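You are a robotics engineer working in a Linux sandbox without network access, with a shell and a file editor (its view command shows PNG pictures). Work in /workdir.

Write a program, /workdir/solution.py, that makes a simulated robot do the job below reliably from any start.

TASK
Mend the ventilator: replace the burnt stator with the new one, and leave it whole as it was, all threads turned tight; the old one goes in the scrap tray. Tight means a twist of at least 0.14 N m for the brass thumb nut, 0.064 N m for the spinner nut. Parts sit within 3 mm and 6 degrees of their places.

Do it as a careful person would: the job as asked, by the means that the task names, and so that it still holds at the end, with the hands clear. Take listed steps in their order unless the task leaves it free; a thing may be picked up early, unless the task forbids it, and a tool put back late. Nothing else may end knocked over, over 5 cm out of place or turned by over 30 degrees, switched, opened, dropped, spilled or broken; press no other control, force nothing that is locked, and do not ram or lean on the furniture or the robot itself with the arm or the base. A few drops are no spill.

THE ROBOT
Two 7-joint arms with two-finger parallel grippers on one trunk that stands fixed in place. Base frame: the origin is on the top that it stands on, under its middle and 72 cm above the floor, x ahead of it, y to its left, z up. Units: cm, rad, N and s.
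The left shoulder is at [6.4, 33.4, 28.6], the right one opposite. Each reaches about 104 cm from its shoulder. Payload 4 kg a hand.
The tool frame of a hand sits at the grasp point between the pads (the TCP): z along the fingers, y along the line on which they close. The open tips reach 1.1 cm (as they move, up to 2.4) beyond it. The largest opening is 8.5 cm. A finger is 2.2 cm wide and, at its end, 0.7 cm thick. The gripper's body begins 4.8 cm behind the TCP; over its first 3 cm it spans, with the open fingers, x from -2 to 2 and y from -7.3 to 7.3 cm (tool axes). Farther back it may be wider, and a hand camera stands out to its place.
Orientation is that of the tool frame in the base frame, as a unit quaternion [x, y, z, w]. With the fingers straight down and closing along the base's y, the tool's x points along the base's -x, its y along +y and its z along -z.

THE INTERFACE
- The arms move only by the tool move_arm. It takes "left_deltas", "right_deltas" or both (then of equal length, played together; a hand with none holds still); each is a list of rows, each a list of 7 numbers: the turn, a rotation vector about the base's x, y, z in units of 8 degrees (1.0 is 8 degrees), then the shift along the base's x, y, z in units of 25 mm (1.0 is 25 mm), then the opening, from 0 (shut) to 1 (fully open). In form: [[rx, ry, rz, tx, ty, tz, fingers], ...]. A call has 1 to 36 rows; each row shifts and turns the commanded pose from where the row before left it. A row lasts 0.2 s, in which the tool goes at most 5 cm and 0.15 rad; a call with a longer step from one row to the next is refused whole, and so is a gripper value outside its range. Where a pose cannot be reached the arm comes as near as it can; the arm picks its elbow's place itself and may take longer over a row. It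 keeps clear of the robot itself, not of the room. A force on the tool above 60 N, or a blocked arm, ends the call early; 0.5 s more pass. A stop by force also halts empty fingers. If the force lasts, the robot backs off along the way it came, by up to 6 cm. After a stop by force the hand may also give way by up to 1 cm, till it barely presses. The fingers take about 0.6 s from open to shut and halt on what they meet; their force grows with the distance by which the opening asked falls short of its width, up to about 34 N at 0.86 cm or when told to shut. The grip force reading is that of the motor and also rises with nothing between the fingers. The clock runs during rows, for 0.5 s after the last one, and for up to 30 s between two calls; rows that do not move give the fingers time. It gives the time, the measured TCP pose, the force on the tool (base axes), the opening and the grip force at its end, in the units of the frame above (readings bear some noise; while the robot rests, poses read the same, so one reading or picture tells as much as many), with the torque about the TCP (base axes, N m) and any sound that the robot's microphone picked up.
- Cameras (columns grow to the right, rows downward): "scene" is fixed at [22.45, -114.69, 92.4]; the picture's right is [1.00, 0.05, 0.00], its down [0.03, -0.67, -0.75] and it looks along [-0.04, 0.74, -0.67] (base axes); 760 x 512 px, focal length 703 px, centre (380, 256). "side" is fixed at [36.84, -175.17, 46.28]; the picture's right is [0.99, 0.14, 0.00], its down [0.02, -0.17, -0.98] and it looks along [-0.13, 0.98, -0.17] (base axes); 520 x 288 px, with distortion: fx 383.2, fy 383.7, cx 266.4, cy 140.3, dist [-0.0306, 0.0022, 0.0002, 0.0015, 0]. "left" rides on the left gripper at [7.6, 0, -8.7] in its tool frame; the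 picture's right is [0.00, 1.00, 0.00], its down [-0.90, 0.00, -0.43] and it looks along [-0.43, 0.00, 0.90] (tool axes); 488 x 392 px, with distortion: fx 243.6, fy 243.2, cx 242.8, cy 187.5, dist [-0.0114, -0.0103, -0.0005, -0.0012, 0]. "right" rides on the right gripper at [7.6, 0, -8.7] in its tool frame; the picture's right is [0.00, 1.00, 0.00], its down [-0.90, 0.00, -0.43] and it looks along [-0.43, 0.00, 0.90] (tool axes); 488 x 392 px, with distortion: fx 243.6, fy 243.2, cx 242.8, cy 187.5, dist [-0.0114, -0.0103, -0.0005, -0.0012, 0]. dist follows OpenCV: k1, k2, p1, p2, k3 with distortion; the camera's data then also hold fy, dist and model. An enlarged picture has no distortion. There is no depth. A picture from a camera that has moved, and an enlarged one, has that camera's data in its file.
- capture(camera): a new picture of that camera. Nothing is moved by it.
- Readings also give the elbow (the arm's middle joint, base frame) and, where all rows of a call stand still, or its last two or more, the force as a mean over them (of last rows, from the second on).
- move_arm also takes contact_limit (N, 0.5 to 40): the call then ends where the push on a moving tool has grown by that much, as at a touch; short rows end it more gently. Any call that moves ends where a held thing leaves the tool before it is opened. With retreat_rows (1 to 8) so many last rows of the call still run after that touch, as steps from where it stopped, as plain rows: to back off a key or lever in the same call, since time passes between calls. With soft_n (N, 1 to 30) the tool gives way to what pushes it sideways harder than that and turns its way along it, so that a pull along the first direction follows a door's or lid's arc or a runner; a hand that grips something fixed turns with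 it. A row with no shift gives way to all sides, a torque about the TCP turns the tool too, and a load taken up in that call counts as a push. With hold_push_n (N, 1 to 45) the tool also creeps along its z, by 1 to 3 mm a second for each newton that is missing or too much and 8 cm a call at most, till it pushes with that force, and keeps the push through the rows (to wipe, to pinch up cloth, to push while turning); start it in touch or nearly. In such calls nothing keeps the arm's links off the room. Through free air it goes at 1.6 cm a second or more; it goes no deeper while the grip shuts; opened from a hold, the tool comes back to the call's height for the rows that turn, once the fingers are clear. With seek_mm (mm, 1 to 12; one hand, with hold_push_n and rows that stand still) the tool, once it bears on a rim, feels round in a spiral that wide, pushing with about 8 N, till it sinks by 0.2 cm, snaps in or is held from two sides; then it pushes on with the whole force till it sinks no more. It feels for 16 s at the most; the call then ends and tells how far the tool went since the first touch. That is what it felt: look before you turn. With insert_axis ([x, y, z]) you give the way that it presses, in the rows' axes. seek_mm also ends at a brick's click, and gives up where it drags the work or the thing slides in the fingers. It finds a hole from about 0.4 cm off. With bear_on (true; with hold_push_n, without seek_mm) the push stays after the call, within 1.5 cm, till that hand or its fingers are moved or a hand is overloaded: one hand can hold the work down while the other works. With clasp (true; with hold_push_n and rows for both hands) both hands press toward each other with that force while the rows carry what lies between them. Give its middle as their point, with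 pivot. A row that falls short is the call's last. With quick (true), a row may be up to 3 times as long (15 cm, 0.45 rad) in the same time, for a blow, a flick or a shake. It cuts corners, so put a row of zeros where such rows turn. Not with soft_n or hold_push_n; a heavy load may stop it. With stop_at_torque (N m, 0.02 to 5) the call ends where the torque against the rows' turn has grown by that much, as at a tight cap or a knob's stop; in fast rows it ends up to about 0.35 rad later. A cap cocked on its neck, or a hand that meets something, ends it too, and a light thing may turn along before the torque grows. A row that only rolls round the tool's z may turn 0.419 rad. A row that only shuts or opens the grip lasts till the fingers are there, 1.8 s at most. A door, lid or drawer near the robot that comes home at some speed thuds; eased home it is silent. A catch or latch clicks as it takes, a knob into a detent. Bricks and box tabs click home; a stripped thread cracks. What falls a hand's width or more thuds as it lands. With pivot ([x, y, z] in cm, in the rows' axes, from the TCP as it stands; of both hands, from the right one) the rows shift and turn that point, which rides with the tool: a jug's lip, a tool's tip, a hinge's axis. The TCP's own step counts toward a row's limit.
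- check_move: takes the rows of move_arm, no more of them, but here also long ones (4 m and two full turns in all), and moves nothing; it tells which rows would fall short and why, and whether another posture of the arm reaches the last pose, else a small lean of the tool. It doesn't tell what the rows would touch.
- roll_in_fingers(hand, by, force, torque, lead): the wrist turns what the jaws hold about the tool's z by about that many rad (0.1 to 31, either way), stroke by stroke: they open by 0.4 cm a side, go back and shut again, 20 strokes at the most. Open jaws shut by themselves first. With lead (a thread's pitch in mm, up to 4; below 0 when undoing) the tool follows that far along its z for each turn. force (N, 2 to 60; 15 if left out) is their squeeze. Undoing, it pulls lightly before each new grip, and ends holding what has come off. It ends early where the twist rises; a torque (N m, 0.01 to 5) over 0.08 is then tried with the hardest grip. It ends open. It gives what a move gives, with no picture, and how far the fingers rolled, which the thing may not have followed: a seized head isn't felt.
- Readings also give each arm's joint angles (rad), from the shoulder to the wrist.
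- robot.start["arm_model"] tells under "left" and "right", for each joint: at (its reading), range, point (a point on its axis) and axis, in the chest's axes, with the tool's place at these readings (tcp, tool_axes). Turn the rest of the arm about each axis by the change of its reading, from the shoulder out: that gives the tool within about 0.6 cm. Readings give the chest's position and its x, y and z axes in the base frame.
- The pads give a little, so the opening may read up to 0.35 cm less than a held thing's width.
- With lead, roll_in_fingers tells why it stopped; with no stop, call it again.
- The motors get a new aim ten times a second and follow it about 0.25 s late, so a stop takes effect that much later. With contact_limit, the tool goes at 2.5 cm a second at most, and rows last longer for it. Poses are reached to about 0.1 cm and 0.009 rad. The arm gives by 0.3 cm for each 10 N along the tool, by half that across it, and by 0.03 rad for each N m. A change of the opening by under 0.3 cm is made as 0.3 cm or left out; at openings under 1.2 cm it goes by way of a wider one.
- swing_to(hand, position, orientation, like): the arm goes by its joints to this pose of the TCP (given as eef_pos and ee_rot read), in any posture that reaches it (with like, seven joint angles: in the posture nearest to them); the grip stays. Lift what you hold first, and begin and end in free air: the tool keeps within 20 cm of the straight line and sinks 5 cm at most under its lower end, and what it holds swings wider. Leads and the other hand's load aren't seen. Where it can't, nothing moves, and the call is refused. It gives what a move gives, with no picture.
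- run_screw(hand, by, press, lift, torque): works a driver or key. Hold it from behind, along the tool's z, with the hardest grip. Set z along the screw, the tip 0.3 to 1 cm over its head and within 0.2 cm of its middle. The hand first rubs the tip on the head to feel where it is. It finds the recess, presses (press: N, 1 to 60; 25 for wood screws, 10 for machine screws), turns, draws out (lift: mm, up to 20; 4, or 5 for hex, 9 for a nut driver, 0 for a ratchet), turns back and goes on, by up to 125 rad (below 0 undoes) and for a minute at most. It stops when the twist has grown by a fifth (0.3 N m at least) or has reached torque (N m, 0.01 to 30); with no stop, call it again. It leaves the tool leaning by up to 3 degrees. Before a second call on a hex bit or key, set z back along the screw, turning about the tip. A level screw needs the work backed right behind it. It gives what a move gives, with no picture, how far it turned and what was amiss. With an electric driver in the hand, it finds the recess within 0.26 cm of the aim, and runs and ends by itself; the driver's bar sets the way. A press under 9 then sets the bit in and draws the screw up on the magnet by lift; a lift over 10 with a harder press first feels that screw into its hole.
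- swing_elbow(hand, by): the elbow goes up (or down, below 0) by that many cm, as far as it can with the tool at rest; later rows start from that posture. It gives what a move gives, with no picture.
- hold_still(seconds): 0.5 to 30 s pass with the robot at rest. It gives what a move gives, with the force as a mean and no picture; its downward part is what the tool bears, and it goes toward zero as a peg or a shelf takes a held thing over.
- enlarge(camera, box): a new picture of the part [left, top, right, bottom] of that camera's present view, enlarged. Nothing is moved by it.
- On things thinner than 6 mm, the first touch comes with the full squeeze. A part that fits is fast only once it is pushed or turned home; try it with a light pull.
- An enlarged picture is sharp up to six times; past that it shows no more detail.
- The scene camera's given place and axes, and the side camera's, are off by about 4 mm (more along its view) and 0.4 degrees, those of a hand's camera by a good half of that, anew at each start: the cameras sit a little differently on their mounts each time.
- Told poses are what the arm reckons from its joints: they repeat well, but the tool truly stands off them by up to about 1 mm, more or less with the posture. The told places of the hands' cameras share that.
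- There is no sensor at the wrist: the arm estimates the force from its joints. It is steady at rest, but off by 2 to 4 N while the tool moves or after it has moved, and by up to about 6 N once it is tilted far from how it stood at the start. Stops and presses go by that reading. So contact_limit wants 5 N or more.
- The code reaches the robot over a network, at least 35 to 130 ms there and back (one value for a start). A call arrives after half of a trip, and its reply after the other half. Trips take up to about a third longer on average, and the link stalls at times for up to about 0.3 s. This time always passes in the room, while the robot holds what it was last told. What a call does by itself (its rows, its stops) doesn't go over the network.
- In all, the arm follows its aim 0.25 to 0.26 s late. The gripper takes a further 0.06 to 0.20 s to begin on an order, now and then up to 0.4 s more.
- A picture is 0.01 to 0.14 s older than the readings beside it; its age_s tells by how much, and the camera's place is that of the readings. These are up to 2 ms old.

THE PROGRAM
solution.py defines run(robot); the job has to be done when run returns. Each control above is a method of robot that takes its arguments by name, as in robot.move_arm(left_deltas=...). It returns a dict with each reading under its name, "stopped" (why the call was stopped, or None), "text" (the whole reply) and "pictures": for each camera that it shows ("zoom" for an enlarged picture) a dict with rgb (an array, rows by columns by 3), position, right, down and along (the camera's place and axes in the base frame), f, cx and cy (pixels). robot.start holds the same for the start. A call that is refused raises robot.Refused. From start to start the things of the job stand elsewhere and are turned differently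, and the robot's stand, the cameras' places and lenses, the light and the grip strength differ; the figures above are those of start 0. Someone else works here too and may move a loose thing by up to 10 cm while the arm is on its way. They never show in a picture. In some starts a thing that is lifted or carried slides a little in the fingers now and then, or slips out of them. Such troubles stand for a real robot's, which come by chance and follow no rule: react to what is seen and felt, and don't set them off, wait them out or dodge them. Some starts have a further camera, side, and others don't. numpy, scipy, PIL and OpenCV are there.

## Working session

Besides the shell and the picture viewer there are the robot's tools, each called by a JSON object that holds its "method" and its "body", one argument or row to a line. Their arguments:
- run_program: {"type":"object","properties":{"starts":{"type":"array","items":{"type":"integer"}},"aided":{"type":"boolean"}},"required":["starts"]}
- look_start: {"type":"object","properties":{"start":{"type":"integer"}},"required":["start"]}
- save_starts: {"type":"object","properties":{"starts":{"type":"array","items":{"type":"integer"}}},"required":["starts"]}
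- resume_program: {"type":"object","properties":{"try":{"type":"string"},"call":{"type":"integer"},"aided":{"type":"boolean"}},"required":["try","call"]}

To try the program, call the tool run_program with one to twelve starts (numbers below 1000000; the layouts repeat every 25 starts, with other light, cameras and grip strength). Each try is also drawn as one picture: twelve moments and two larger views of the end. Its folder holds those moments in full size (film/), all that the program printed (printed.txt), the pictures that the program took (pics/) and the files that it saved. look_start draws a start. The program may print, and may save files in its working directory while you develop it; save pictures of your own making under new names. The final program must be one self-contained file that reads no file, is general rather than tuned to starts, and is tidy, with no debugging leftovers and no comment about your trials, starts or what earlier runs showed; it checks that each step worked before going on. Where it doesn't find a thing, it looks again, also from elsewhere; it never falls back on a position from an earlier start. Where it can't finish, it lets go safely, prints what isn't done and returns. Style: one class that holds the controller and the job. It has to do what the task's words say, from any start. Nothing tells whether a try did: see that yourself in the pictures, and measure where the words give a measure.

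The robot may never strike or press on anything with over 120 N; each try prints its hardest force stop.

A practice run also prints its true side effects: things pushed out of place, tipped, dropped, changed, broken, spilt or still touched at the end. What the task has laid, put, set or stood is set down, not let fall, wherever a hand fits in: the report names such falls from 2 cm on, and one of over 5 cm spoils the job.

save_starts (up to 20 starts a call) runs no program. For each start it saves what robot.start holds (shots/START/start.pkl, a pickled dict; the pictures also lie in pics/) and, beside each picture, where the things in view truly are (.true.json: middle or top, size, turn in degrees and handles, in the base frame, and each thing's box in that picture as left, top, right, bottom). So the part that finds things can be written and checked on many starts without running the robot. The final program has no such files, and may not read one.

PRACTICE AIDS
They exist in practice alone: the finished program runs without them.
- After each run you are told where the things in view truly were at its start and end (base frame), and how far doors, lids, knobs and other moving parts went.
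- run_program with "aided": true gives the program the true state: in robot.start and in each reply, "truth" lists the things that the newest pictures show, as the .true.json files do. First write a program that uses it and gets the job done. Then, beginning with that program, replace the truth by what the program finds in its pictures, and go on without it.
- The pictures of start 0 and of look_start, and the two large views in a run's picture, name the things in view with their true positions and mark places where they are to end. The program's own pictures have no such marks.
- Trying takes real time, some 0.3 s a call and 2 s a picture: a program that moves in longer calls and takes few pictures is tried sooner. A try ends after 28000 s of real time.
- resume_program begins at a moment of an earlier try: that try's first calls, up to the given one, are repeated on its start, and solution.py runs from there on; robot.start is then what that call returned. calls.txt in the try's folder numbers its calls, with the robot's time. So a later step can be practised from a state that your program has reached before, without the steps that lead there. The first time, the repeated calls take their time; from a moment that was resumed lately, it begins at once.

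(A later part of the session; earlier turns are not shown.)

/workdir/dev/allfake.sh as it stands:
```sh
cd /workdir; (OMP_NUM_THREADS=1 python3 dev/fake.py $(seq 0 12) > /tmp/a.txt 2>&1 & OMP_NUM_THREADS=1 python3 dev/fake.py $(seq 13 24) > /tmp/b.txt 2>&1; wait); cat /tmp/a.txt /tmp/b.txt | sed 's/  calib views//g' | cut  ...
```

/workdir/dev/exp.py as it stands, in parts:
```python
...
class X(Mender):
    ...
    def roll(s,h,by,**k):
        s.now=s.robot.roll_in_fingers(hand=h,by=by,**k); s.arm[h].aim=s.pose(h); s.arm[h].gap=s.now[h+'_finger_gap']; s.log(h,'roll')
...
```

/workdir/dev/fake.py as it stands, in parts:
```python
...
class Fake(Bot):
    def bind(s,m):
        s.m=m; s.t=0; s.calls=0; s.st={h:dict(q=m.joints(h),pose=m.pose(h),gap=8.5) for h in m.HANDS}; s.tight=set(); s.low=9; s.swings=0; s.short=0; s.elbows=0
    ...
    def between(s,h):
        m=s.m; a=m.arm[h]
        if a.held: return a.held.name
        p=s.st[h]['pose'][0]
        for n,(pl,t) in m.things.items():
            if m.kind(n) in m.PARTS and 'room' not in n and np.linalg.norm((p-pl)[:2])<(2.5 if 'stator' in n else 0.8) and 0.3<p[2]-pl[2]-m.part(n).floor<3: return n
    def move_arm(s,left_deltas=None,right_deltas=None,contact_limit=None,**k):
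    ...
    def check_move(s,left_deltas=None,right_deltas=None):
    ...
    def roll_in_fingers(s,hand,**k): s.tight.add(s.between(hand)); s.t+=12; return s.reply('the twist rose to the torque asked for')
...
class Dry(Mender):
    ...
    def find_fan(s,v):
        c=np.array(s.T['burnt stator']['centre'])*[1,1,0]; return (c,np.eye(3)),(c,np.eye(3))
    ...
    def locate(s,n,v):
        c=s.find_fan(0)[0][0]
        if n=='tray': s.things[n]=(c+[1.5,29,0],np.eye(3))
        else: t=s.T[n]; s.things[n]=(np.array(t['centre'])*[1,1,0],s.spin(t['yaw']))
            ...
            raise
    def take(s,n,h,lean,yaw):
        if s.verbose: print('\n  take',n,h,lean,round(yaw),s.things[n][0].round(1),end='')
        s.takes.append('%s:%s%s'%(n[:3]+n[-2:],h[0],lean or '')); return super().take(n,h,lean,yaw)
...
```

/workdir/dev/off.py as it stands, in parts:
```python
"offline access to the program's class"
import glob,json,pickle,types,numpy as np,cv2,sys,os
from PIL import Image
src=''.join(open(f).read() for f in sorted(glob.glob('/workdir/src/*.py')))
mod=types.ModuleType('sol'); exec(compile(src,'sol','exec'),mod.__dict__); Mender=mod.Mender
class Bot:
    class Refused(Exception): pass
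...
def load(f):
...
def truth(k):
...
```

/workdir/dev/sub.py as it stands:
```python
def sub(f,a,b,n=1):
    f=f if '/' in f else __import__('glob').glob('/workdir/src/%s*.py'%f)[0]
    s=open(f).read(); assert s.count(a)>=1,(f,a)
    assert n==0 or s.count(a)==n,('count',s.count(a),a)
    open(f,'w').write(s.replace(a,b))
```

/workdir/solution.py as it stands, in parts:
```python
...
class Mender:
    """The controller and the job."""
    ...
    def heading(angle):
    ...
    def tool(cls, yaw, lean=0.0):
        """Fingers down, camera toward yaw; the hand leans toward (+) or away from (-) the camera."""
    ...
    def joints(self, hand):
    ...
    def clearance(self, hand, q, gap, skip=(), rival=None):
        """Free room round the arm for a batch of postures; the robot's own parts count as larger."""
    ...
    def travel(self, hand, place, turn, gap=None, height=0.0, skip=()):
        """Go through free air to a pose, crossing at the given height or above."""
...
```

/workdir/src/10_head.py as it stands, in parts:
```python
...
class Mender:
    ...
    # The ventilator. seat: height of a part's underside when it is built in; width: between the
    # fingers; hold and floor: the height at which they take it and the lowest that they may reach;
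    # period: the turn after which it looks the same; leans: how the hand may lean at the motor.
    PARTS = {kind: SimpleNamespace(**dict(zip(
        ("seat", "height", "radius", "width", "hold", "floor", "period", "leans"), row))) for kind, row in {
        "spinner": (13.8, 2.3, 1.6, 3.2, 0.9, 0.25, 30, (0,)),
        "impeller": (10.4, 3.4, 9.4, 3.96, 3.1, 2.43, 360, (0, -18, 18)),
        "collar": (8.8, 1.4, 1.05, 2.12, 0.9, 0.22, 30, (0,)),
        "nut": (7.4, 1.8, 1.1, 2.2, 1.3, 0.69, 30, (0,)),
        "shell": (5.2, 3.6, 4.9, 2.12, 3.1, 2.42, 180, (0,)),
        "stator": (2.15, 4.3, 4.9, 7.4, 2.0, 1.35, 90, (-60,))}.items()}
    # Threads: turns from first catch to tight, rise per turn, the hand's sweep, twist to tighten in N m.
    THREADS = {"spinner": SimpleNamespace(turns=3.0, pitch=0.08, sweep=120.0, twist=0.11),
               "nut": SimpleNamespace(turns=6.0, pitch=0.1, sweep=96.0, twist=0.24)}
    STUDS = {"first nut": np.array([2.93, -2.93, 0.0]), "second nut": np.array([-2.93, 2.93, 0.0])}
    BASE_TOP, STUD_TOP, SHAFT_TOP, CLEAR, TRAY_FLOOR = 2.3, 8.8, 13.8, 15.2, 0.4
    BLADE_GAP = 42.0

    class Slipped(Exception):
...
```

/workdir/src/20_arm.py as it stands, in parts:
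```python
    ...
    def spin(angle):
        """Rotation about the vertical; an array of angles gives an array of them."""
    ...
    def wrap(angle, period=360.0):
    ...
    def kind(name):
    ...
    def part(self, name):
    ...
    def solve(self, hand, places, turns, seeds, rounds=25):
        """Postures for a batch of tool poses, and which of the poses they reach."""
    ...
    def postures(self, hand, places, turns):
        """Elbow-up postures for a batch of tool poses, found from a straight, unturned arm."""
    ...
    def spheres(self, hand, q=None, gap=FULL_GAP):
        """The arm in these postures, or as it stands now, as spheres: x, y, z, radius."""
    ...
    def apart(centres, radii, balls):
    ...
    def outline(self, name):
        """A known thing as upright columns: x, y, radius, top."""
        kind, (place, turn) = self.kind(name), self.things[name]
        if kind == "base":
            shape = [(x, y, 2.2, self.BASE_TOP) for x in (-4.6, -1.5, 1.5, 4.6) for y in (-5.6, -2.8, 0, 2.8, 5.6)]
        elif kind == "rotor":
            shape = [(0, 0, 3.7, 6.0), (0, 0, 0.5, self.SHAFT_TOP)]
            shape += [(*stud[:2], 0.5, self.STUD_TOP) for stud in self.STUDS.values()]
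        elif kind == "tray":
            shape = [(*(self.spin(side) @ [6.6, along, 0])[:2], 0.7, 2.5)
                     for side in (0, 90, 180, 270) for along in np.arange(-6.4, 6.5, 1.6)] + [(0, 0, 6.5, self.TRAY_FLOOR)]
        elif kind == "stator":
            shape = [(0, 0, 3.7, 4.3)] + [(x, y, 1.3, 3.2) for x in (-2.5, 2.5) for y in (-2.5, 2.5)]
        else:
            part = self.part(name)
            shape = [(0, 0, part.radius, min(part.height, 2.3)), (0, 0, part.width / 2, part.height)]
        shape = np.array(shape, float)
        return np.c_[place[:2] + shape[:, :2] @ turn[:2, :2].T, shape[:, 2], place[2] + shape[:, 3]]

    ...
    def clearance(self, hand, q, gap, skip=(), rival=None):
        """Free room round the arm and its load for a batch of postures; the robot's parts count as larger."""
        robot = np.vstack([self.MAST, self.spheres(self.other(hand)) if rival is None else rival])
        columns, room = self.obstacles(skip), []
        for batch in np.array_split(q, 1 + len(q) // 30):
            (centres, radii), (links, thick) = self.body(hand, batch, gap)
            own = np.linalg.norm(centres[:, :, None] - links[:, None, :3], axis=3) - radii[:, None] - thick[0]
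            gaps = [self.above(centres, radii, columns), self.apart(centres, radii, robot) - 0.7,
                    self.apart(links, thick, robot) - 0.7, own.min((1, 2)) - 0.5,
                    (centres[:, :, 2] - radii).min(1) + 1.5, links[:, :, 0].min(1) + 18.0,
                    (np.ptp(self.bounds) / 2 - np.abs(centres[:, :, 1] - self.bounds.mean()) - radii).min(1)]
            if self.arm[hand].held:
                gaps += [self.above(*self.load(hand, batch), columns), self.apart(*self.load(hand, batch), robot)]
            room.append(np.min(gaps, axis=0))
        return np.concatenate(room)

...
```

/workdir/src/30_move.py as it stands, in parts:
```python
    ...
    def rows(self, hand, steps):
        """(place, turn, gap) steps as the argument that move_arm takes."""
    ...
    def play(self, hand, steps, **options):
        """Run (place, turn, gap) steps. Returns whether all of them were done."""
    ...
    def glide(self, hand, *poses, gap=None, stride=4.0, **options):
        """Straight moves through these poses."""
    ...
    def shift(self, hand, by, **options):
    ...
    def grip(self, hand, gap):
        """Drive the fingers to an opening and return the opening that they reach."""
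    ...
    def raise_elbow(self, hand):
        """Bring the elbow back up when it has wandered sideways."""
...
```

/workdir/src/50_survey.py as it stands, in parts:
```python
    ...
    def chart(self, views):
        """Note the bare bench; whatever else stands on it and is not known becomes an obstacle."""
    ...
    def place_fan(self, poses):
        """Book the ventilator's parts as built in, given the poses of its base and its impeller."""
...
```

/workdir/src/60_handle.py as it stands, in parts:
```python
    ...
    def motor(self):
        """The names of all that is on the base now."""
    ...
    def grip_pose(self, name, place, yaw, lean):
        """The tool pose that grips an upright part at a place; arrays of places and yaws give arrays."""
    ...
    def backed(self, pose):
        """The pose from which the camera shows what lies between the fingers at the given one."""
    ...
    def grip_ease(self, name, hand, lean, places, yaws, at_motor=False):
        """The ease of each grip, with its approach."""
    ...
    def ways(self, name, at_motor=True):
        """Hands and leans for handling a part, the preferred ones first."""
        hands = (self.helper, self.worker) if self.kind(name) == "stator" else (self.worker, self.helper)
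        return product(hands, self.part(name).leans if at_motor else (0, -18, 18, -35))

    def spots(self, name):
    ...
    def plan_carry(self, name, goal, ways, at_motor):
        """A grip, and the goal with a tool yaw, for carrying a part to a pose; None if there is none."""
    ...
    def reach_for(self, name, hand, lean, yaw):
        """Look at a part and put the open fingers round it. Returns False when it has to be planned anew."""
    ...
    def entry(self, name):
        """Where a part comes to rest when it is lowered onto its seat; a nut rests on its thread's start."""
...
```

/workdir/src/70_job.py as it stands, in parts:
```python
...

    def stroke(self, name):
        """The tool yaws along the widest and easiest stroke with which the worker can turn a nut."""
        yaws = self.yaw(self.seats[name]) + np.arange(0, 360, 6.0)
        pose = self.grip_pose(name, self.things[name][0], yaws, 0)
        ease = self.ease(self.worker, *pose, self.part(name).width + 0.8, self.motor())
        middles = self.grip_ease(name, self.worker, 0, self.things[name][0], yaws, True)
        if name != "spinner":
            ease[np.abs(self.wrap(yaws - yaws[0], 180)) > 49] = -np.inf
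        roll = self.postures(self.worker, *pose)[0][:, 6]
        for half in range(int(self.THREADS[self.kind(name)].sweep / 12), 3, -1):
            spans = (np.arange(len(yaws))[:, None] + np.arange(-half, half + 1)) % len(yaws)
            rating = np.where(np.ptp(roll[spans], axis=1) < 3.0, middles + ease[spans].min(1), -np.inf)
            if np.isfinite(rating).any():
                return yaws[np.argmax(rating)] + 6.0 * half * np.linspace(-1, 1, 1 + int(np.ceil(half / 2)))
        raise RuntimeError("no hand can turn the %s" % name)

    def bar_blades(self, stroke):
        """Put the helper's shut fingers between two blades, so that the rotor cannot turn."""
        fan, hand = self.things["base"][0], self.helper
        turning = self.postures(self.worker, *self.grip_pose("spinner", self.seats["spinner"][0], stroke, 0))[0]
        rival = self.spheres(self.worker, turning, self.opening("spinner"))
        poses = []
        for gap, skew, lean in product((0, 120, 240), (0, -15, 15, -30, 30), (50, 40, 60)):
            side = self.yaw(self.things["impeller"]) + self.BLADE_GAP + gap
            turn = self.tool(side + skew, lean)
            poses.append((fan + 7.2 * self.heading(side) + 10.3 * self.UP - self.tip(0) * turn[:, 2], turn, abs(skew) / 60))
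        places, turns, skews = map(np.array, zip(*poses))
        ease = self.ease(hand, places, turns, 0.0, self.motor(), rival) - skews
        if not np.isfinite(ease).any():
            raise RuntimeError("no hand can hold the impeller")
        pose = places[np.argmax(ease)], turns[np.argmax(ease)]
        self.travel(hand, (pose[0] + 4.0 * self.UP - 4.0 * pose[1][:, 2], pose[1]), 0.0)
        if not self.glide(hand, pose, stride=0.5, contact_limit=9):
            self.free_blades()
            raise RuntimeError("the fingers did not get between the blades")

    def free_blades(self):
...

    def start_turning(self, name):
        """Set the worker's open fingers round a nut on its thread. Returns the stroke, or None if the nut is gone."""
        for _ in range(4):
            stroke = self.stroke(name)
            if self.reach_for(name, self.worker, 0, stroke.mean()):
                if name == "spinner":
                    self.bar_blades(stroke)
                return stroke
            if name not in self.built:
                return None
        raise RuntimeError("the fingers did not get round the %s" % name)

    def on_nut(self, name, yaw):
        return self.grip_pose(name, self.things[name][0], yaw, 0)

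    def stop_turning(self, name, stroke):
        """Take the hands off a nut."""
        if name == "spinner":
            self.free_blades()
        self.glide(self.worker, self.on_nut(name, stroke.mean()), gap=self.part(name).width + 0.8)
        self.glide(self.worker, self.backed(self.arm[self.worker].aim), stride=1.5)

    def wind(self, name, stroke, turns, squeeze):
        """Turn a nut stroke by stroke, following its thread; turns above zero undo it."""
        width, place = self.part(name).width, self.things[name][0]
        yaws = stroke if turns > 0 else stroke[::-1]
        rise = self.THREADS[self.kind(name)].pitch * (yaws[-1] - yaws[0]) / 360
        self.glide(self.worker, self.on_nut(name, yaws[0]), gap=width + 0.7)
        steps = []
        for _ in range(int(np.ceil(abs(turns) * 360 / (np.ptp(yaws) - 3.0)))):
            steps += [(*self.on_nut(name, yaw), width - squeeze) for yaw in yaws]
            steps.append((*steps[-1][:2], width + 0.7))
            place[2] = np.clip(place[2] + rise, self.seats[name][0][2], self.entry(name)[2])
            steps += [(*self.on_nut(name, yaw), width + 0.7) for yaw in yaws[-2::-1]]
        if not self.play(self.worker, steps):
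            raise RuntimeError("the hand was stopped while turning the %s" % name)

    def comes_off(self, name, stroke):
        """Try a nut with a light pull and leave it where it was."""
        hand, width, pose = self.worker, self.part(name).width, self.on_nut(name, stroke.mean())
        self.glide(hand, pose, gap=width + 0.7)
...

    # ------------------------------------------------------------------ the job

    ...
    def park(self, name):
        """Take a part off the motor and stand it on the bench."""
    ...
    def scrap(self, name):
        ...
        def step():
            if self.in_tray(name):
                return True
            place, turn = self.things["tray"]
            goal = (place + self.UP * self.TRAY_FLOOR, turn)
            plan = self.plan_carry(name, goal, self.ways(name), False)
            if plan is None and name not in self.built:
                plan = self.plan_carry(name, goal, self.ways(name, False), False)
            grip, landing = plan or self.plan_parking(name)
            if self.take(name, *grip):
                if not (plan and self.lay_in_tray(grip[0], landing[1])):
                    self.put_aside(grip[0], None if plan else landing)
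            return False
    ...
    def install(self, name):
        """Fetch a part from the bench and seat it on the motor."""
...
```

```bash
cd /workdir/dev && python3 - <<'E'
from sub import sub
sub('20','''            square = jacobian.transpose(0, 2, 1) @ jacobian + 4 * np.eye(6)
            step = (jacobian @ np.linalg.solve(square, error[..., None]))[..., 0]
''','''            for _ in range(2):
                square = jacobian.transpose(0, 2, 1) @ jacobian + 4 * np.eye(6)
                step = (jacobian @ np.linalg.solve(square, error[..., None]))[..., 0]
                jacobian[((q <= low) & (step < 0)) | ((q >= high) & (step > 0))] = 0.0
''')
sub('20','''        """How far the nearest joint is from its end, in rad, for a batch of postures."""
        low, high = self.arm[hand].range.T
        return np.minimum(q - low, high - q).min(1)
''','''        """How far the joints are from their ends, in rad; the elbow's swivel can make up for the last one."""
        low, high = self.arm[hand].range.T
        return np.minimum(np.minimum(q - low, high - q)[:, :6].min(1), 1.2 - np.abs(np.sin(q[:, 1]) * q[:, 2]))
''')
sub('20','''        seeds[:, 6] = np.clip(2 * np.arctan2((swivel[:, :3] * axes[:, 6]).sum(1), swivel[:, 3]), -3, 3)
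        return self.solve(hand, places, turns, seeds)
''','''        seeds[:, 6] = np.clip(2 * np.arctan2((swivel[:, :3] * axes[:, 6]).sum(1), swivel[:, 3]), -3, 3)
        q, reached = self.solve(hand, places, turns, seeds)
        wound = np.flatnonzero(np.abs(q[:, 6]) > 2.99)
        if len(wound):
            seeds = q[wound] * [1, 1, 1, 1, 1, 1, -1]
            other, found = self.solve(hand, places[wound], turns[wound], seeds)
            better = found & (~reached[wound] | (np.abs(other[:, 2]) < np.abs(q[wound, 2])))
            q[wound[better]], reached[wound[better]] = other[better], True
        return q, reached
''')
sub('70','np.ptp(roll[spans], axis=1) < 3.0,','(np.ptp(roll[spans], axis=1) < 3.0) & (np.abs(roll[spans]).max(1) < 2.85),\n                             ')
E
cat > d.py <<'E'
from plot import *
np.set_printoptions(linewidth=200,precision=1,suppress=True)
seen=set()
for k in map(int,sys.argv[1:]):
  b=Fake(k); m=Dry(b); b.bind(m); m.T=truth(k); m.takes=[]
  m.place_fan(m.find_fan(0)); m.locate('tray',0); m.locate('new stator',0); m.chart(0)
  for n in ('spinner','impeller','collar','first nut','second nut','shell'): m.built.remove(n); del m.things[n]
  fan=tuple(m.things['base'][0][:2])
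  for what,place,y0,atm in (('motor',m.seats['burnt stator'][0],0,True),('tray',m.things['tray'][0]+[0,0,.4],0,False),('new',m.things['new stator'][0],m.yaw(m.things['new stator']),False)):
    if what!='new' and fan in seen: continue
    n='new stator' if what=='new' else 'burnt stator'; out=[]
    for h in m.HANDS:
      for l in ((-60,-47) if what=='motor' else (-60,-47,-25,0,20,35)):
        yaws=y0+np.arange(0,360,90.); e=m.grip_ease(n,h,l,place,yaws,atm)
        if np.isfinite(e).any(): out.append('%s%d:'%(h[0],l)+','.join('%d(%.1f)'%(y%360,v) for y,v in zip(yaws,e) if np.isfinite(v)))
    print(k,what,place[:2],' '.join(out))
  seen.add(fan)
E
OMP_NUM_THREADS=1 python3 d.py $(seq 0 24) | cut -c1-260
```

```text
0 motor [ 19.2 -25. ] l-60:270(-1.4) l-47:180(-1.4),270(-0.9) r-60:180(-0.8),270(-0.8) r-47:180(-0.9),270(-1.3)
0 tray [20.7  4. ] l-60:180(-2.9) l-47:90(-2.9),180(-2.8) l-25:0(-4.1),90(-2.8),180(-3.0) l0:0(-3.8),90(-4.0),180(-3.9),270(-3.7) l20:0(-2.9),270(-2.5) l35:0(-2.4),270(-2.3) r-60:180(-3.0) r-47:180(-2.8),270(-3.5) r-25:0(-3.3),90(-3.9),180(-2.7),270(-2.8) r0:0
0 new [  6.7 -45.2] r-60:171(-1.7),81(-0.6) r-47:171(-2.4),81(-1.1) r35:261(-1.2)
1 motor [ 14.2 -10. ] l-60:180(-0.8) l-47:180(-0.4) r-60:180(-0.5) r-47:180(-0.7)
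1 tray [15.7 19. ] l-60:180(-3.0) l-47:90(-3.2),180(-3.5) l-25:90(-4.1) l35:0(-3.4),270(-3.2) r-60:180(-3.2) r-47:90(-3.7),180(-2.8) r-25:0(-2.7),90(-2.7),180(-2.7) r0:0(-2.8),90(-2.7),180(-2.9),270(-3.1) r20:0(-2.6),180(-2.6),270(-2.9) r35:0(-2.4),270(-3.5)
1 new [  5.  -21.4] l-47:197(-2.1) l-25:197(-2.7),287(-2.4) l20:107(-2.4),17(-2.9) l35:17(-2.0) r-47:197(-3.6)
2 motor [ 19.2 -15. ] l-60:180(-1.4) l-47:180(-0.8) r-60:180(-0.8),270(-1.1) r-47:180(-0.6),270(-0.6)
2 tray [20.7 14. ] l-60:180(-2.9) l-47:90(-2.9),180(-2.9) l-25:90(-3.5),180(-3.7) l20:0(-3.6),270(-3.4) l35:0(-2.8),270(-2.6) r-60:180(-3.4) r-47:180(-2.8) r-25:0(-2.7),90(-3.1),180(-2.7),270(-2.8) r0:0(-2.9),90(-2.7),180(-3.0),270(-3.1) r20:0(-2.6),90(-2.5),1
2 new [ 17.6 -30.2] l-25:256(-0.7) r-60:166(-1.5) r-47:166(-1.9) r35:346(-2.0)
3 motor [19.2 25. ] l-60:90(-0.8),180(-0.8) l-47:90(-1.3),180(-0.9) r-60:90(-1.4) r-47:90(-0.9),180(-1.4)
3 tray [20.7 54. ] l-60:180(-2.9),270(-3.1) l-47:180(-2.9),270(-2.9) l-25:180(-3.5),270(-3.3) l20:0(-3.5),90(-3.2) l35:0(-2.7),90(-2.4) r-47:90(-2.5) r35:270(-2.8)
3 new [ 1.8 12.5] r0:76(-0.0)
4 new [ -2.8 -12.8] l-60:152(-2.7) l-47:152(-1.0) l-25:152(-1.4) l0:332(-2.3) l20:332(-1.3) l35:332(-1.0)
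5 new [ 18.1 -44.1] l-60:230(-2.0) l-47:230(-0.2) l-25:230(-0.2) l35:50(-0.5) r-60:230(-2.9),50(-1.3),140(-0.8) r-47:230(-1.9),50(-1.7),140(-0.7) r-25:140(-1.7) r35:320(-0.8)
6 new [17.4  8.5] l-60:115(-1.7),205(-2.5) l-47:115(-1.0),205(-2.0) l-25:115(-0.9),205(-1.6) l20:295(-0.7),25(-1.4) l35:295(-0.3),25(-1.3) r-47:205(-1.6) r-25:115(-1.3),205(-0.4),295(-2.1) r0:115(-0.3),205(-2.4),295(-0.6),25(-0.1) r20:115(-0.1),295(-1.3),25(-0
7 new [  2.8 -21. ] l-47:193(-2.5) l0:103(-2.7) l20:103(-2.0) l35:13(-2.7)
8 new [ 18.9 -30.2] l-60:225(-0.4) l-47:225(-0.3) l-25:225(-0.2) l0:315(-2.6),45(-2.8) l20:45(-0.3) l35:45(-0.2) r-60:135(-0.9),225(-0.7) r-47:135(-1.4),225(-1.2) r35:315(-1.5),45(-1.2)
9 motor [  9.2 -15. ] l-60:180(-0.6) l-47:180(-0.4) r-60:180(-1.0) r-47:180(-1.4)
9 tray [10.7 14. ] l-60:180(-3.3) l-47:180(-3.7) l-25:90(-3.8) l35:0(-3.6) r-60:180(-2.9) r-47:180(-2.8) r-25:90(-3.3),180(-2.7) r0:0(-2.9),90(-2.7),180(-2.9),270(-3.1) r20:0(-2.6),180(-2.6) r35:0(-2.4)
9 new [ -6.2 -40.8] r-60:127(-1.7)
10 new [ 10.3 -43.9] r-60:154(-0.9),64(-0.9) r-47:154(-1.4),64(-1.4) r35:335(-1.4)
11 new [ 19.1 -34.1] l-25:273(-2.5) l20:93(-2.9) r-60:93(-1.4),183(-0.6) r-47:93(-2.2),183(-1.0) r35:3(-1.1)
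12 new [ 21.3 -54.1] l-60:254(-1.0) l-47:254(-0.2) r-60:74(-0.9),164(-1.2) r-47:74(-0.4),164(-0.5) r-25:74(-1.1),164(-0.9) r20:344(-0.8),254(-0.9) r35:344(-0.1),254(-0.3)
13 new [ 16.9 -41.5] l-60:220(-0.3) l-47:220(-0.3) l-25:220(-0.6) l20:40(-1.2) l35:40(-0.3) r-60:130(-0.6),220(-1.3),40(-3.3) r-47:130(-1.0),220(-1.7) r35:310(-1.0)
14 new [ 12.4 -45.9] r-60:146(-0.5),56(-0.9) r-47:146(-1.0),56(-1.4) r35:236(-1.4),327(-1.1)
15 new [ 18.3 -35.2] l-60:204(-0.3) l-47:204(-0.3) l-25:204(-0.2) l20:24(-0.2) l35:24(-0.2) r-60:114(-1.0),204(-0.7) r-47:114(-1.5),204(-1.2) r35:24(-1.3)
16 new [ 22.6 -39.3] l-60:271(-0.3) l-47:271(-0.1) l-25:271(-0.1) l20:91(-0.4) l35:91(-0.4) r-60:181(-0.8),271(-1.9),91(-0.8) r-47:181(-0.7),91(-1.2) r-25:181(-1.6) r20:1(-1.4) r35:271(-1.3),1(-0.7)
17 new [ 23.2 -63. ] r-60:81(-1.8),171(-1.4) r-47:81(-1.1),171(-0.7) r-25:351(-1.7),81(-0.4),171(-0.4) r0:261(-0.9),351(-0.9),81(-1.1),171(-1.1) r20:261(-0.1),351(-0.1),171(-1.5) r35:261(-0.1),351(-0.1)
18 new [ 25.1 -40.3] l-25:278(-0.8) r-60:98(-0.4),188(-1.2) r-47:98(-0.9),188(-1.4) r-25:98(-1.7),188(-2.4) r20:8(-2.3) r35:8(-1.5),278(-0.9)
19 new [ 0.5 16.2] l-25:31(-3.4),122(-2.3) r-25:122(-1.1),212(-3.0) r0:302(-0.4),31(-0.5),122(-0.1),212(-0.3) r20:122(-2.1) r35:31(-2.5)
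20 new [ 22.1 -51.2] l-60:260(-1.7) l-47:260(-0.1) l35:80(-0.4) r-60:80(-0.8),170(-1.1) r-47:80(-0.4),170(-0.4) r-25:80(-1.2),170(-1.1) r20:260(-1.1),350(-0.9) r35:260(-0.4),350(-0.3)
21 new [ 26.6 -29.2] l-25:197(-2.0),287(-1.3) l0:197(-2.1),287(-0.0),17(-2.1),107(-0.5) l20:17(-1.9) l35:17(-1.8) r-60:197(-1.8),107(-0.9) r-47:197(-2.0),107(-1.3) r-25:197(-3.0) r20:17(-2.8) r35:287(-1.3),17(-2.0)
22 new [ 19.5 -46.5] r-60:111(-0.9),201(-0.7) r-47:111(-0.5),201(-1.1) r-25:111(-1.5) r20:291(-1.3) r35:291(-0.6),21(-1.2)
23 new [ 21.7 -28.2] l-47:264(-0.4) l-25:264(-0.1) l0:354(-0.2),84(-0.4),174(-2.2),264(-0.1) l20:354(-0.6),84(-0.4) l35:84(-1.2) r-60:174(-0.7),264(-2.4) r-47:174(-0.8),264(-1.3) r-25:174(-1.7) r35:354(-0.9),84(-2.2)
24 new [ 4.3 10.7] r0:82(-1.3) r20:82(-2.5)
```

```bash
cd /workdir/dev && python3 - <<'E'
from sub import sub
sub('10','90, (-60,))','90, (-60, -47))')
sub('20','[(0, 0, 6.5, self.TRAY_FLOOR)]','[(0, 0, 6.5, -2.0)]')
sub('60','''        return product(hands, self.part(name).leans if at_motor else (0, -18, 18, -35))
''','''        leans = self.part(name).leans + (() if at_motor else (0, -22, 20, -47, 35))
        return [(hand, lean) for lean in dict.fromkeys(leans) for hand in hands]
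''')
sub('70','''            if plan is None and name not in self.built:
                plan = self.plan_carry(name, goal, self.ways(name, False), False)
''','')
sub('70','self.plan_carry(name, goal, self.ways(name), False)','self.plan_carry(name, goal, self.ways(name, name in self.built), False)')
sub('/workdir/dev/fake.py',"np.linalg.norm((p-pl)[:2])<(2.5 if 'stator' in n else 0.8) and 0.3<p[2]-pl[2]-m.part(n).floor<3","np.linalg.norm((p-pl)[:2])<(2.5 if 'stator' in n else 1.7) and 0.3<p[2]-pl[2]-m.part(n).floor<3 and (n not in m.built or m.kind(n)=='nut' or not any(m.things[o][0][2]>pl[2] for o in m.built))")
E
sh allfake.sh | sed 's/ right [0-9]*; left [0-9]*;//; s/ left [0-9]*; right [0-9]*;//' | cut -c1-200
```

```text
0 [19.2, -25.0] [6.7, -45.2, 2.2] -> ok t 1025 calls 521 swings 0 short 0 elbows 32 cpu 13 takes 14 buror:r-60 newor:r-60
1 [14.2, -10.0] [5.0, -21.4, 2.2] -> ok t 1057 calls 515 swings 0 short 0 elbows 37 cpu 11 takes 14 buror:r-60 newor:r-47
2 [19.2, -15.0] [17.6, -30.2, 2.2] -> ok t 1005 calls 505 swings 0 short 0 elbows 29 cpu 13 takes 14 buror:r-60 newor:r-60
3 [19.2, 25.0] [1.8, 12.5, 2.2] -> FAIL RuntimeError('no hand can turn the second nut') t 384 calls 192 swings 0 short 0 elbows 18 cpu 5 takes 4 
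4 [14.2, -10.0] [-2.8, -12.8, 2.2] -> ok t 1086 calls 533 swings 0 short 0 elbows 41 cpu 11 takes 16 buror:r-60 newor:l-60 BLK8
5 [19.2, -25.0] [18.1, -44.1, 2.2] -> ok t 1039 calls 519 swings 0 short 0 elbows 33 cpu 13 takes 14 buror:r-60 newor:r-60
6 [19.2, 25.0] [17.4, 8.5, 2.2] -> FAIL RuntimeError('no hand can turn the second nut') t 391 calls 189 swings 0 short 0 elbows 19 cpu 5 takes 4 
7 [14.2, -10.0] [2.8, -21.0, 2.2] -> ok t 1055 calls 516 swings 0 short 0 elbows 36 cpu 10 takes 14 buror:r-60 newor:l-47
8 [14.2, -10.0] [18.9, -30.2, 2.2] -> ok t 1065 calls 526 swings 0 short 0 elbows 39 cpu 10 takes 14 buror:r-60 newor:r-60
9 [9.2, -15.0] [-6.2, -40.8, 2.2] -> ok t 1102 calls 559 swings 0 short 0 elbows 33 cpu 17 takes 14 imper:l-18 buror:r-60 newor:r-60 imper:l-18
10 [19.2, -15.0] [10.3, -43.9, 2.2] -> ok t 1006 calls 508 swings 0 short 0 elbows 26 cpu 12 takes 14 buror:r-60 newor:r-60
11 [19.2, -15.0] [19.1, -34.1, 2.2] -> ok t 1027 calls 509 swings 0 short 0 elbows 30 cpu 12 takes 14 buror:r-60 newor:r-60
12 [19.2, -25.0] [21.3, -54.1, 2.2] -> ok t 1037 calls 527 swings 0 short 0 elbows 31 cpu 12 takes 14 buror:r-60 newor:r-60
13 [19.2, -15.0] [16.9, -41.5, 2.2] -> ok t 1010 calls 523 swings 0 short 0 elbows 31 cpu 13 takes 14 buror:r-60 newor:r-60
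14 [19.2, -25.0] [12.4, -45.9, 2.2] -> ok t 1046 calls 523 swings 0 short 0 elbows 36 cpu 13 takes 14 buror:r-60 newor:r-60
15 [19.2, -15.0] [18.3, -35.2, 2.2] -> ok t 1027 calls 507 swings 0 short 0 elbows 30 cpu 12 takes 14 buror:r-60 newor:r-60
16 [14.2, -10.0] [22.6, -39.3, 2.2] -> ok t 1062 calls 529 swings 0 short 0 elbows 36 cpu 11 takes 14 buror:r-60 newor:r-60
17 [19.2, -25.0] [23.2, -63.0, 2.2] -> ok t 1050 calls 530 swings 0 short 0 elbows 33 cpu 13 takes 14 buror:r-60 newor:r-60
18 [19.2, -25.0] [25.1, -40.3, 2.2] -> ok t 1006 calls 501 swings 0 short 0 elbows 30 cpu 13 takes 14 buror:r-60 newor:r-60
19 [19.2, 25.0] [0.5, 16.2, 2.2] -> FAIL RuntimeError('no hand can turn the second nut') t 377 calls 190 swings 0 short 0 elbows 17 cpu 5 takes 4 
20 [19.2, -25.0] [22.1, -51.2, 2.2] -> ok t 1041 calls 528 swings 0 short 0 elbows 32 cpu 12 takes 14 buror:r-60 newor:r-60
21 [19.2, -15.0] [26.6, -29.2, 2.2] -> ok t 1015 calls 508 swings 0 short 0 elbows 32 cpu 12 takes 14 buror:r-60 newor:r-60
22 [19.2, -25.0] [19.5, -46.5, 2.2] -> ok t 1037 calls 514 swings 0 short 0 elbows 33 cpu 12 takes 14 buror:r-60 newor:r-60
23 [14.2, -10.0] [21.7, -28.2, 2.2] -> ok t 1047 calls 523 swings 0 short 0 elbows 39 cpu 10 takes 14 buror:r-60 newor:r-60
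24 [19.2, 25.0] [4.3, 10.7, 2.2] -> FAIL RuntimeError('no hand can turn the second nut') t 379 calls 186 swings 0 short 0 elbows 18 cpu 5 takes 4 
```

```bash
cd /workdir && cat > dev/e4.py <<'E'
def run(robot):
    m=Mender(robot); c=np.array([19.2,25,0]); m.place_fan(((c,np.eye(3)),(c,np.eye(3))))
    m.worker,m.helper='right','left'
    print(m.arm['left'].points[:2])
    m.raise_elbow('right'); m.travel('right',(np.array([26,18,30.]),m.tool(-45)),3.0); print('R',m.joints('right'))
    for ang in (34,60,10):
        p=np.array([6.4,33.4,0])+38*m.heading(ang)+32*m.UP
        m.travel('left',(p,m.tool(ang))); print('L',ang,m.joints('left'),m.now['time'])
        for back in (0,-1.0,1.0,2.0):
            out=[]
            for yaw in range(-105,30,15):
                pl=m.seats['second nut'][0]+back*m.heading(-29)
                pose=m.grip_pose('second nut',pl,yaw,0)
                steps=[(pose[0]+[4,-3,12],pose[1],3.0),(pose[0]+[0,0,6],pose[1],3.0),(*pose,3.0)]
                t=robot.check_move(**m.rows('right',steps))['text']
                q=m.postures('right',pose[0][None],pose[1][None])[0]
                out.append('%d:%s(%.1f)'%(yaw,'X' if 'short' in t else 'ok',m.clearance('right',q,3.0,m.motor())[0]))
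                if 'short' in t: last=t
            print(back,' '.join(out))
        print(last[:300])
E
cat src/*.py dev/e4.py > solution.py
```

```text
(no output)
```

{"method": "run_program", "body": {
  "starts": [3]
}}

```text
start 3: the program crashed; ended at 19 s after 41 calls; force stops 0; side effects: none; picture: runs/020_start3/film.png
truly, at the start (base frame, cm): rear motor shell middle [19.2, 25.0, 5.0], turned 90.0 degrees; new stator middle [1.8, 12.5, 2.2], turned 166.0 degrees; cage rotor middle [19.2, 25.0, 7.6], turned 90.0 degrees; front motor shell middle [19.2, 25.0, 7.0], turned 90.0 degrees; fan impeller middle [19.6, 25.5, 12.1], turned 90.0 degrees; dust collar middle [19.2, 25.0, 9.5], turned 90.0 degrees; brass thumb nut middle [22.2, 22.0, 8.3], turned 90.0 degrees; brass thumb nut middle [16.3, 27.9, 8.3], turned 90.0 degrees; spinner nut middle [19.2, 25.0, 15.0], turned 90.0 degrees; burnt stator middle [19.2, 25.0, 4.3], turned 90.0 degrees; scrap tray top [20.7, 54.0, 0.4], turned -90.0 degrees; scrap tray middle [20.7, 54.0, 1.3], turned 90.0 degrees
truly, at the end (base frame, cm): rear motor shell middle [19.2, 25.0, 5.0], turned 90.0 degrees; new stator middle [1.8, 12.5, 2.2], turned 166.0 degrees; cage rotor middle [19.2, 25.0, 7.6], turned 90.0 degrees; front motor shell middle [19.2, 25.0, 7.0], turned 90.0 degrees; fan impeller middle [19.6, 25.5, 12.1], turned 90.0 degrees; dust collar middle [19.2, 25.0, 9.5], turned 90.0 degrees; brass thumb nut middle [22.2, 22.0, 8.3], turned 90.0 degrees; brass thumb nut middle [16.3, 27.9, 8.3], turned 90.0 degrees; spinner nut middle [19.2, 25.0, 15.0], turned 90.0 degrees; burnt stator middle [19.2, 25.0, 4.3], turned 90.0 degrees; scrap tray top [20.7, 54.0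, 0.4], turned -90.0 degrees; scrap tray middle [20.7, 54.0, 1.3], turned 90.0 degrees
[[ 6.   32.99 15.75]
 [ 5.98 33.53 28.58]]
R [ 1.403  0.606  0.419  1.07  -0.234  1.51  -1.82 ]
L 34 [-0.337  0.182  0.318  1.621 -0.056  1.342  0.066] 14.8
0 -105:X(-1.4) -90:X(-1.4) -75:ok(-1.4) -60:ok(-1.4) -45:X(-1.4) -30:X(-1.4) -15:X(-1.4) 0:X(-1.4) 15:ok(-1.4)
-1.0 -105:X(-2.4) -90:X(-2.4) -75:X(-2.4) -60:X(-2.4) -45:X(-2.4) -30:X(-2.4) -15:X(-2.4) 0:X(-2.4) 15:X(-2.4)
1.0 -105:ok(-0.4) -90:ok(-0.4) -75:ok(-0.4) -60:ok(-0.4) -45:ok(-0.4) -30:ok(-0.4) -15:ok(-0.4) 0:ok(-0.4) 15:ok(-0.4)
2.0 -105:ok(0.6) -90:ok(0.6) -75:ok(0.6) -60:ok(0.6) -45:ok(0.6) -30:ok(0.6) -15:ok(0.6) 0:ok(0.6) 15:ok(0.6)
right hand would fall short: row 2, 3 (row 2: the arm would meet the other arm; short by 2.3 cm and 0.0 rad; no clear posture reaches the last pose from here; it does with the tool turned by [0.244, 0.07, 0.0] rad about the base axes)
Traceback (most recent call last):
  File "solution.py", line 1199, in run
    m.travel('left',(p,m.tool(ang))); print('L',ang,m.joints('left'),m.now['time'])
    ~~~~~~~~^^^^^^^^^^^^^^^^^^^^^^^^
  File "solution.py", line 476, in travel
    raise self.Blocked("the %s arm has no clear way" % hand)
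<run_path>.Mender.Blocked: the left arm has no clear way
```

```bash
cd /workdir/dev && python3 - <<'E'
from sub import sub
sub('20',"robot = np.vstack([self.MAST, self.spheres(self.other(hand)) if rival is None else rival])","robot = np.vstack([self.MAST + [0, 0, 0, 0.7], self.spheres(self.other(hand)) if rival is None else rival])")
sub('20',"""self.apart(centres, radii, robot) - 0.7,
                    self.apart(links, thick, robot) - 0.7,""","""self.apart(centres, radii, robot),
                    self.apart(links, thick, robot),""")
sub('20',"Free room round the arm and its load for a batch of postures; the robot's parts count as larger.","Free room round the arm and its load for a batch of postures.")
sub('10','0.69, 30, (0,))','0.69, 30, (0, 6, -6))')
s=open('/workdir/src/70_job.py').read()
a=s.index('    def stroke(self'); b=s.index('    def bar_blades(self')
s=s[:a]+'''    def stroke(self, name):
        """The widest and easiest stroke with which the worker can turn a nut: its middle yaw, lean and rolls."""
        yaws = self.yaw(self.seats[name]) + np.arange(0, 360, 6.0)
        for half, lean in product(range(int(self.THREADS[self.kind(name)].sweep / 2), 23, -6), (0, 4, -4)):
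            middles = self.grip_ease(name, self.worker, lean, self.things[name][0], yaws, True)
            if name != "spinner":
                middles[np.abs(self.wrap(yaws - yaws[0], 180)) + half > 49] = -np.inf
            rolls = np.linspace(-half, half, 1 + int(np.ceil(half / 12)))
            for yaw in yaws[np.argsort(-middles)][:np.isfinite(middles).sum()]:
                stroke = SimpleNamespace(name=name, yaw=yaw, lean=lean, rolls=rolls)
                poses = self.on_nut(stroke, rolls)
                wrist = self.postures(self.worker, *poses)[0][:, 6]
                ease = self.ease(self.worker, *poses, self.part(name).width + 0.8, self.motor())
                if np.isfinite(ease).all() and np.abs(wrist).max() < 2.85 and np.ptp(wrist) < 3.0:
                    return stroke
        raise RuntimeError("no hand can turn the %s" % name)

    def on_nut(self, stroke, roll=0.0):
        """The tool pose on a nut at a point of a stroke; an array of rolls gives arrays."""
        place, turn = self.grip_pose(stroke.name, self.things[stroke.name][0], stroke.yaw, stroke.lean)
        return place + np.zeros(np.shape(roll) + (3,)), turn @ self.spin(-roll)

'''+s[b:]
s=s.replace('''self.postures(self.worker, *self.grip_pose("spinner", self.seats["spinner"][0], stroke, 0))[0]''','''self.postures(self.worker, *self.on_nut(stroke, stroke.rolls))[0]''')
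a=s.index('    def start_turning(self'); b=s.index('    # ------------------------------------------------------------------ the job')
s=s[:a]+'''    def start_turning(self, name):
        """Set the worker's open fingers round a nut on its thread. Returns the stroke, or None if the nut is gone."""
        for _ in range(4):
            stroke = self.stroke(name)
            if self.reach_for(name, self.worker, stroke.lean, stroke.yaw):
                if name == "spinner":
                    self.bar_blades(stroke)
                return stroke
            if name not in self.built:
                return None
        raise RuntimeError("the fingers did not get round the %s" % name)

    def stop_turning(self, stroke):
        """Take the hands off a nut."""
        if stroke.name == "spinner":
            self.free_blades()
        self.glide(self.worker, self.on_nut(stroke), gap=self.part(stroke.name).width + 0.8)
        self.glide(self.worker, self.backed(self.on_nut(stroke)), stride=1.5)

    def wind(self, stroke, turns, squeeze):
        """Turn a nut stroke by stroke, following its thread; turns above zero undo it."""
        name, rolls = stroke.name, stroke.rolls * np.sign(turns)
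        width, place = self.part(name).width, self.things[name][0]
        rise = self.THREADS[self.kind(name)].pitch * (rolls[-1] - rolls[0]) / 360
        self.glide(self.worker, self.on_nut(stroke, rolls[0]), gap=width + 0.7)
        steps = []
        for _ in range(int(np.ceil(abs(turns) * 360 / (np.ptp(rolls) - 3.0)))):
            steps += [(*self.on_nut(stroke, roll), width - squeeze) for roll in rolls]
            steps.append((*steps[-1][:2], width + 0.7))
            place[2] = np.clip(place[2] + rise, self.seats[name][0][2], self.entry(name)[2])
            steps += [(*self.on_nut(stroke, roll), width + 0.7) for roll in rolls[-2::-1]]
        if not self.play(self.worker, steps):
            raise RuntimeError("the hand was stopped while turning the %s" % name)

    def comes_off(self, stroke):
        """Try a nut with a light pull and leave it where it was."""
        hand, width = self.worker, self.part(stroke.name).width
        self.glide(hand, self.on_nut(stroke), gap=width + 0.7)
        self.grip(hand, width - 1.0)
        free = self.shift(hand, 0.6 * self.UP, stride=0.1, contact_limit=6)
        self.glide(hand, self.on_nut(stroke), stride=0.2)
        self.grip(hand, width + 0.7)
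        return free

    def undo(self, name):
        """Unscrew a nut and stand it on the bench."""
        stroke = self.start_turning(name)
        for turns in (self.THREADS[self.kind(name)].turns + 0.3, 0.7, 1.5, 3.0):
            self.wind(stroke, turns, 0.6)
            if self.comes_off(stroke):
                self.stop_turning(stroke)
                return self.park(name)
        raise RuntimeError("the %s does not come off" % name)

    def tighten(self, stroke):
        """Run a nut down and turn it until the twist has risen. Returns whether it is tight."""
        hand, name, thread = self.worker, stroke.name, self.THREADS[self.kind(stroke.name)]
        self.wind(stroke, 0.5 - thread.turns if name == "spinner" else -thread.turns, 0.4)
        for _ in range(8):
            self.glide(hand, self.on_nut(stroke, stroke.rolls[-1] - 3.0), gap=self.part(name).width + 0.7)
            self.now = self.robot.roll_in_fingers(hand=hand, by=float(np.radians(min(86.0, np.ptp(stroke.rolls) - 6.0))),
                                                  force=15.0, torque=thread.twist)
            self.arm[hand].aim, self.arm[hand].gap = self.pose(hand), self.now[hand + "_finger_gap"]
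            if "torque asked for" in (self.now["stopped"] or ""):
                self.things[name][0][2] = self.seats[name][0][2]
                return not self.comes_off(stroke)
        return False

    def screw_on(self, name):
        """Put a nut on its thread and tighten it."""
        for _ in range(3):
            self.install(name)
            stroke = self.start_turning(name)
            if stroke is None:
                continue
            tight = self.tighten(stroke)
            self.stop_turning(stroke)
            if tight:
                return
            self.things[name][0][2] = self.entry(name)[2]
            self.undo(name)
        raise RuntimeError("the %s does not get tight" % name)

'''+s[b:]
open('/workdir/src/70_job.py','w').write(s)
sub('/workdir/dev/fake.py',"    def take(s,n","""    def stroke(s,n):
        k=super().stroke(n)
        if k.lean or np.ptp(k.rolls)<90: s.takes.append('8stroke(%d,%d,%d)'%(k.yaw,k.lean,np.ptp(k.rolls)))
        return k
    def take(s,n""")
E
OMP_NUM_THREADS=1 python3 fake.py 3 6 19 24 4 | cut -c1-280; OMP_NUM_THREADS=1 python3 fake.py -v 4 | grep -A4 NOWAY | cut -c1-300
```

```text
3 [19.2, 25.0] [1.8, 12.5, 2.2]  calib views left 7;  calib views right 11; -> ok t 1137 calls 551 swings 0 short 0 elbows 44 cpu 13 takes 17 8stroke(-39,4,84) buror:l-60 newor:r newor:l-60 8stroke(-39,4,84)
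6 [19.2, 25.0] [17.4, 8.5, 2.2]  calib views left 7;  calib views right 11; -> ok t 1044 calls 493 swings 0 short 0 elbows 34 cpu 9 takes 16 8stroke(-39,4,84) buror:l-60 newor:l-60 8stroke(-39,4,84)
19 [19.2, 25.0] [0.5, 16.2, 2.2]  calib views left 7;  calib views right 11; -> ok t 1134 calls 544 swings 0 short 0 elbows 47 cpu 12 takes 17 8stroke(-39,4,84) buror:l-60 newor:r newor:l-47 8stroke(-39,4,84)
24 [19.2, 25.0] [4.3, 10.7, 2.2]  calib views left 7;  calib views right 11; -> ok t 1139 calls 547 swings 0 short 0 elbows 43 cpu 13 takes 17 8stroke(-39,4,84) buror:l-60 newor:r newor:l-60 8stroke(-39,4,84)
4 [14.2, -10.0] [-2.8, -12.8, 2.2]  calib views right 7;  calib views left 11; -> ok t 1073 calls 527 swings 0 short 0 elbows 39 cpu 10 takes 14 buror:r-60 newor:l-60
```

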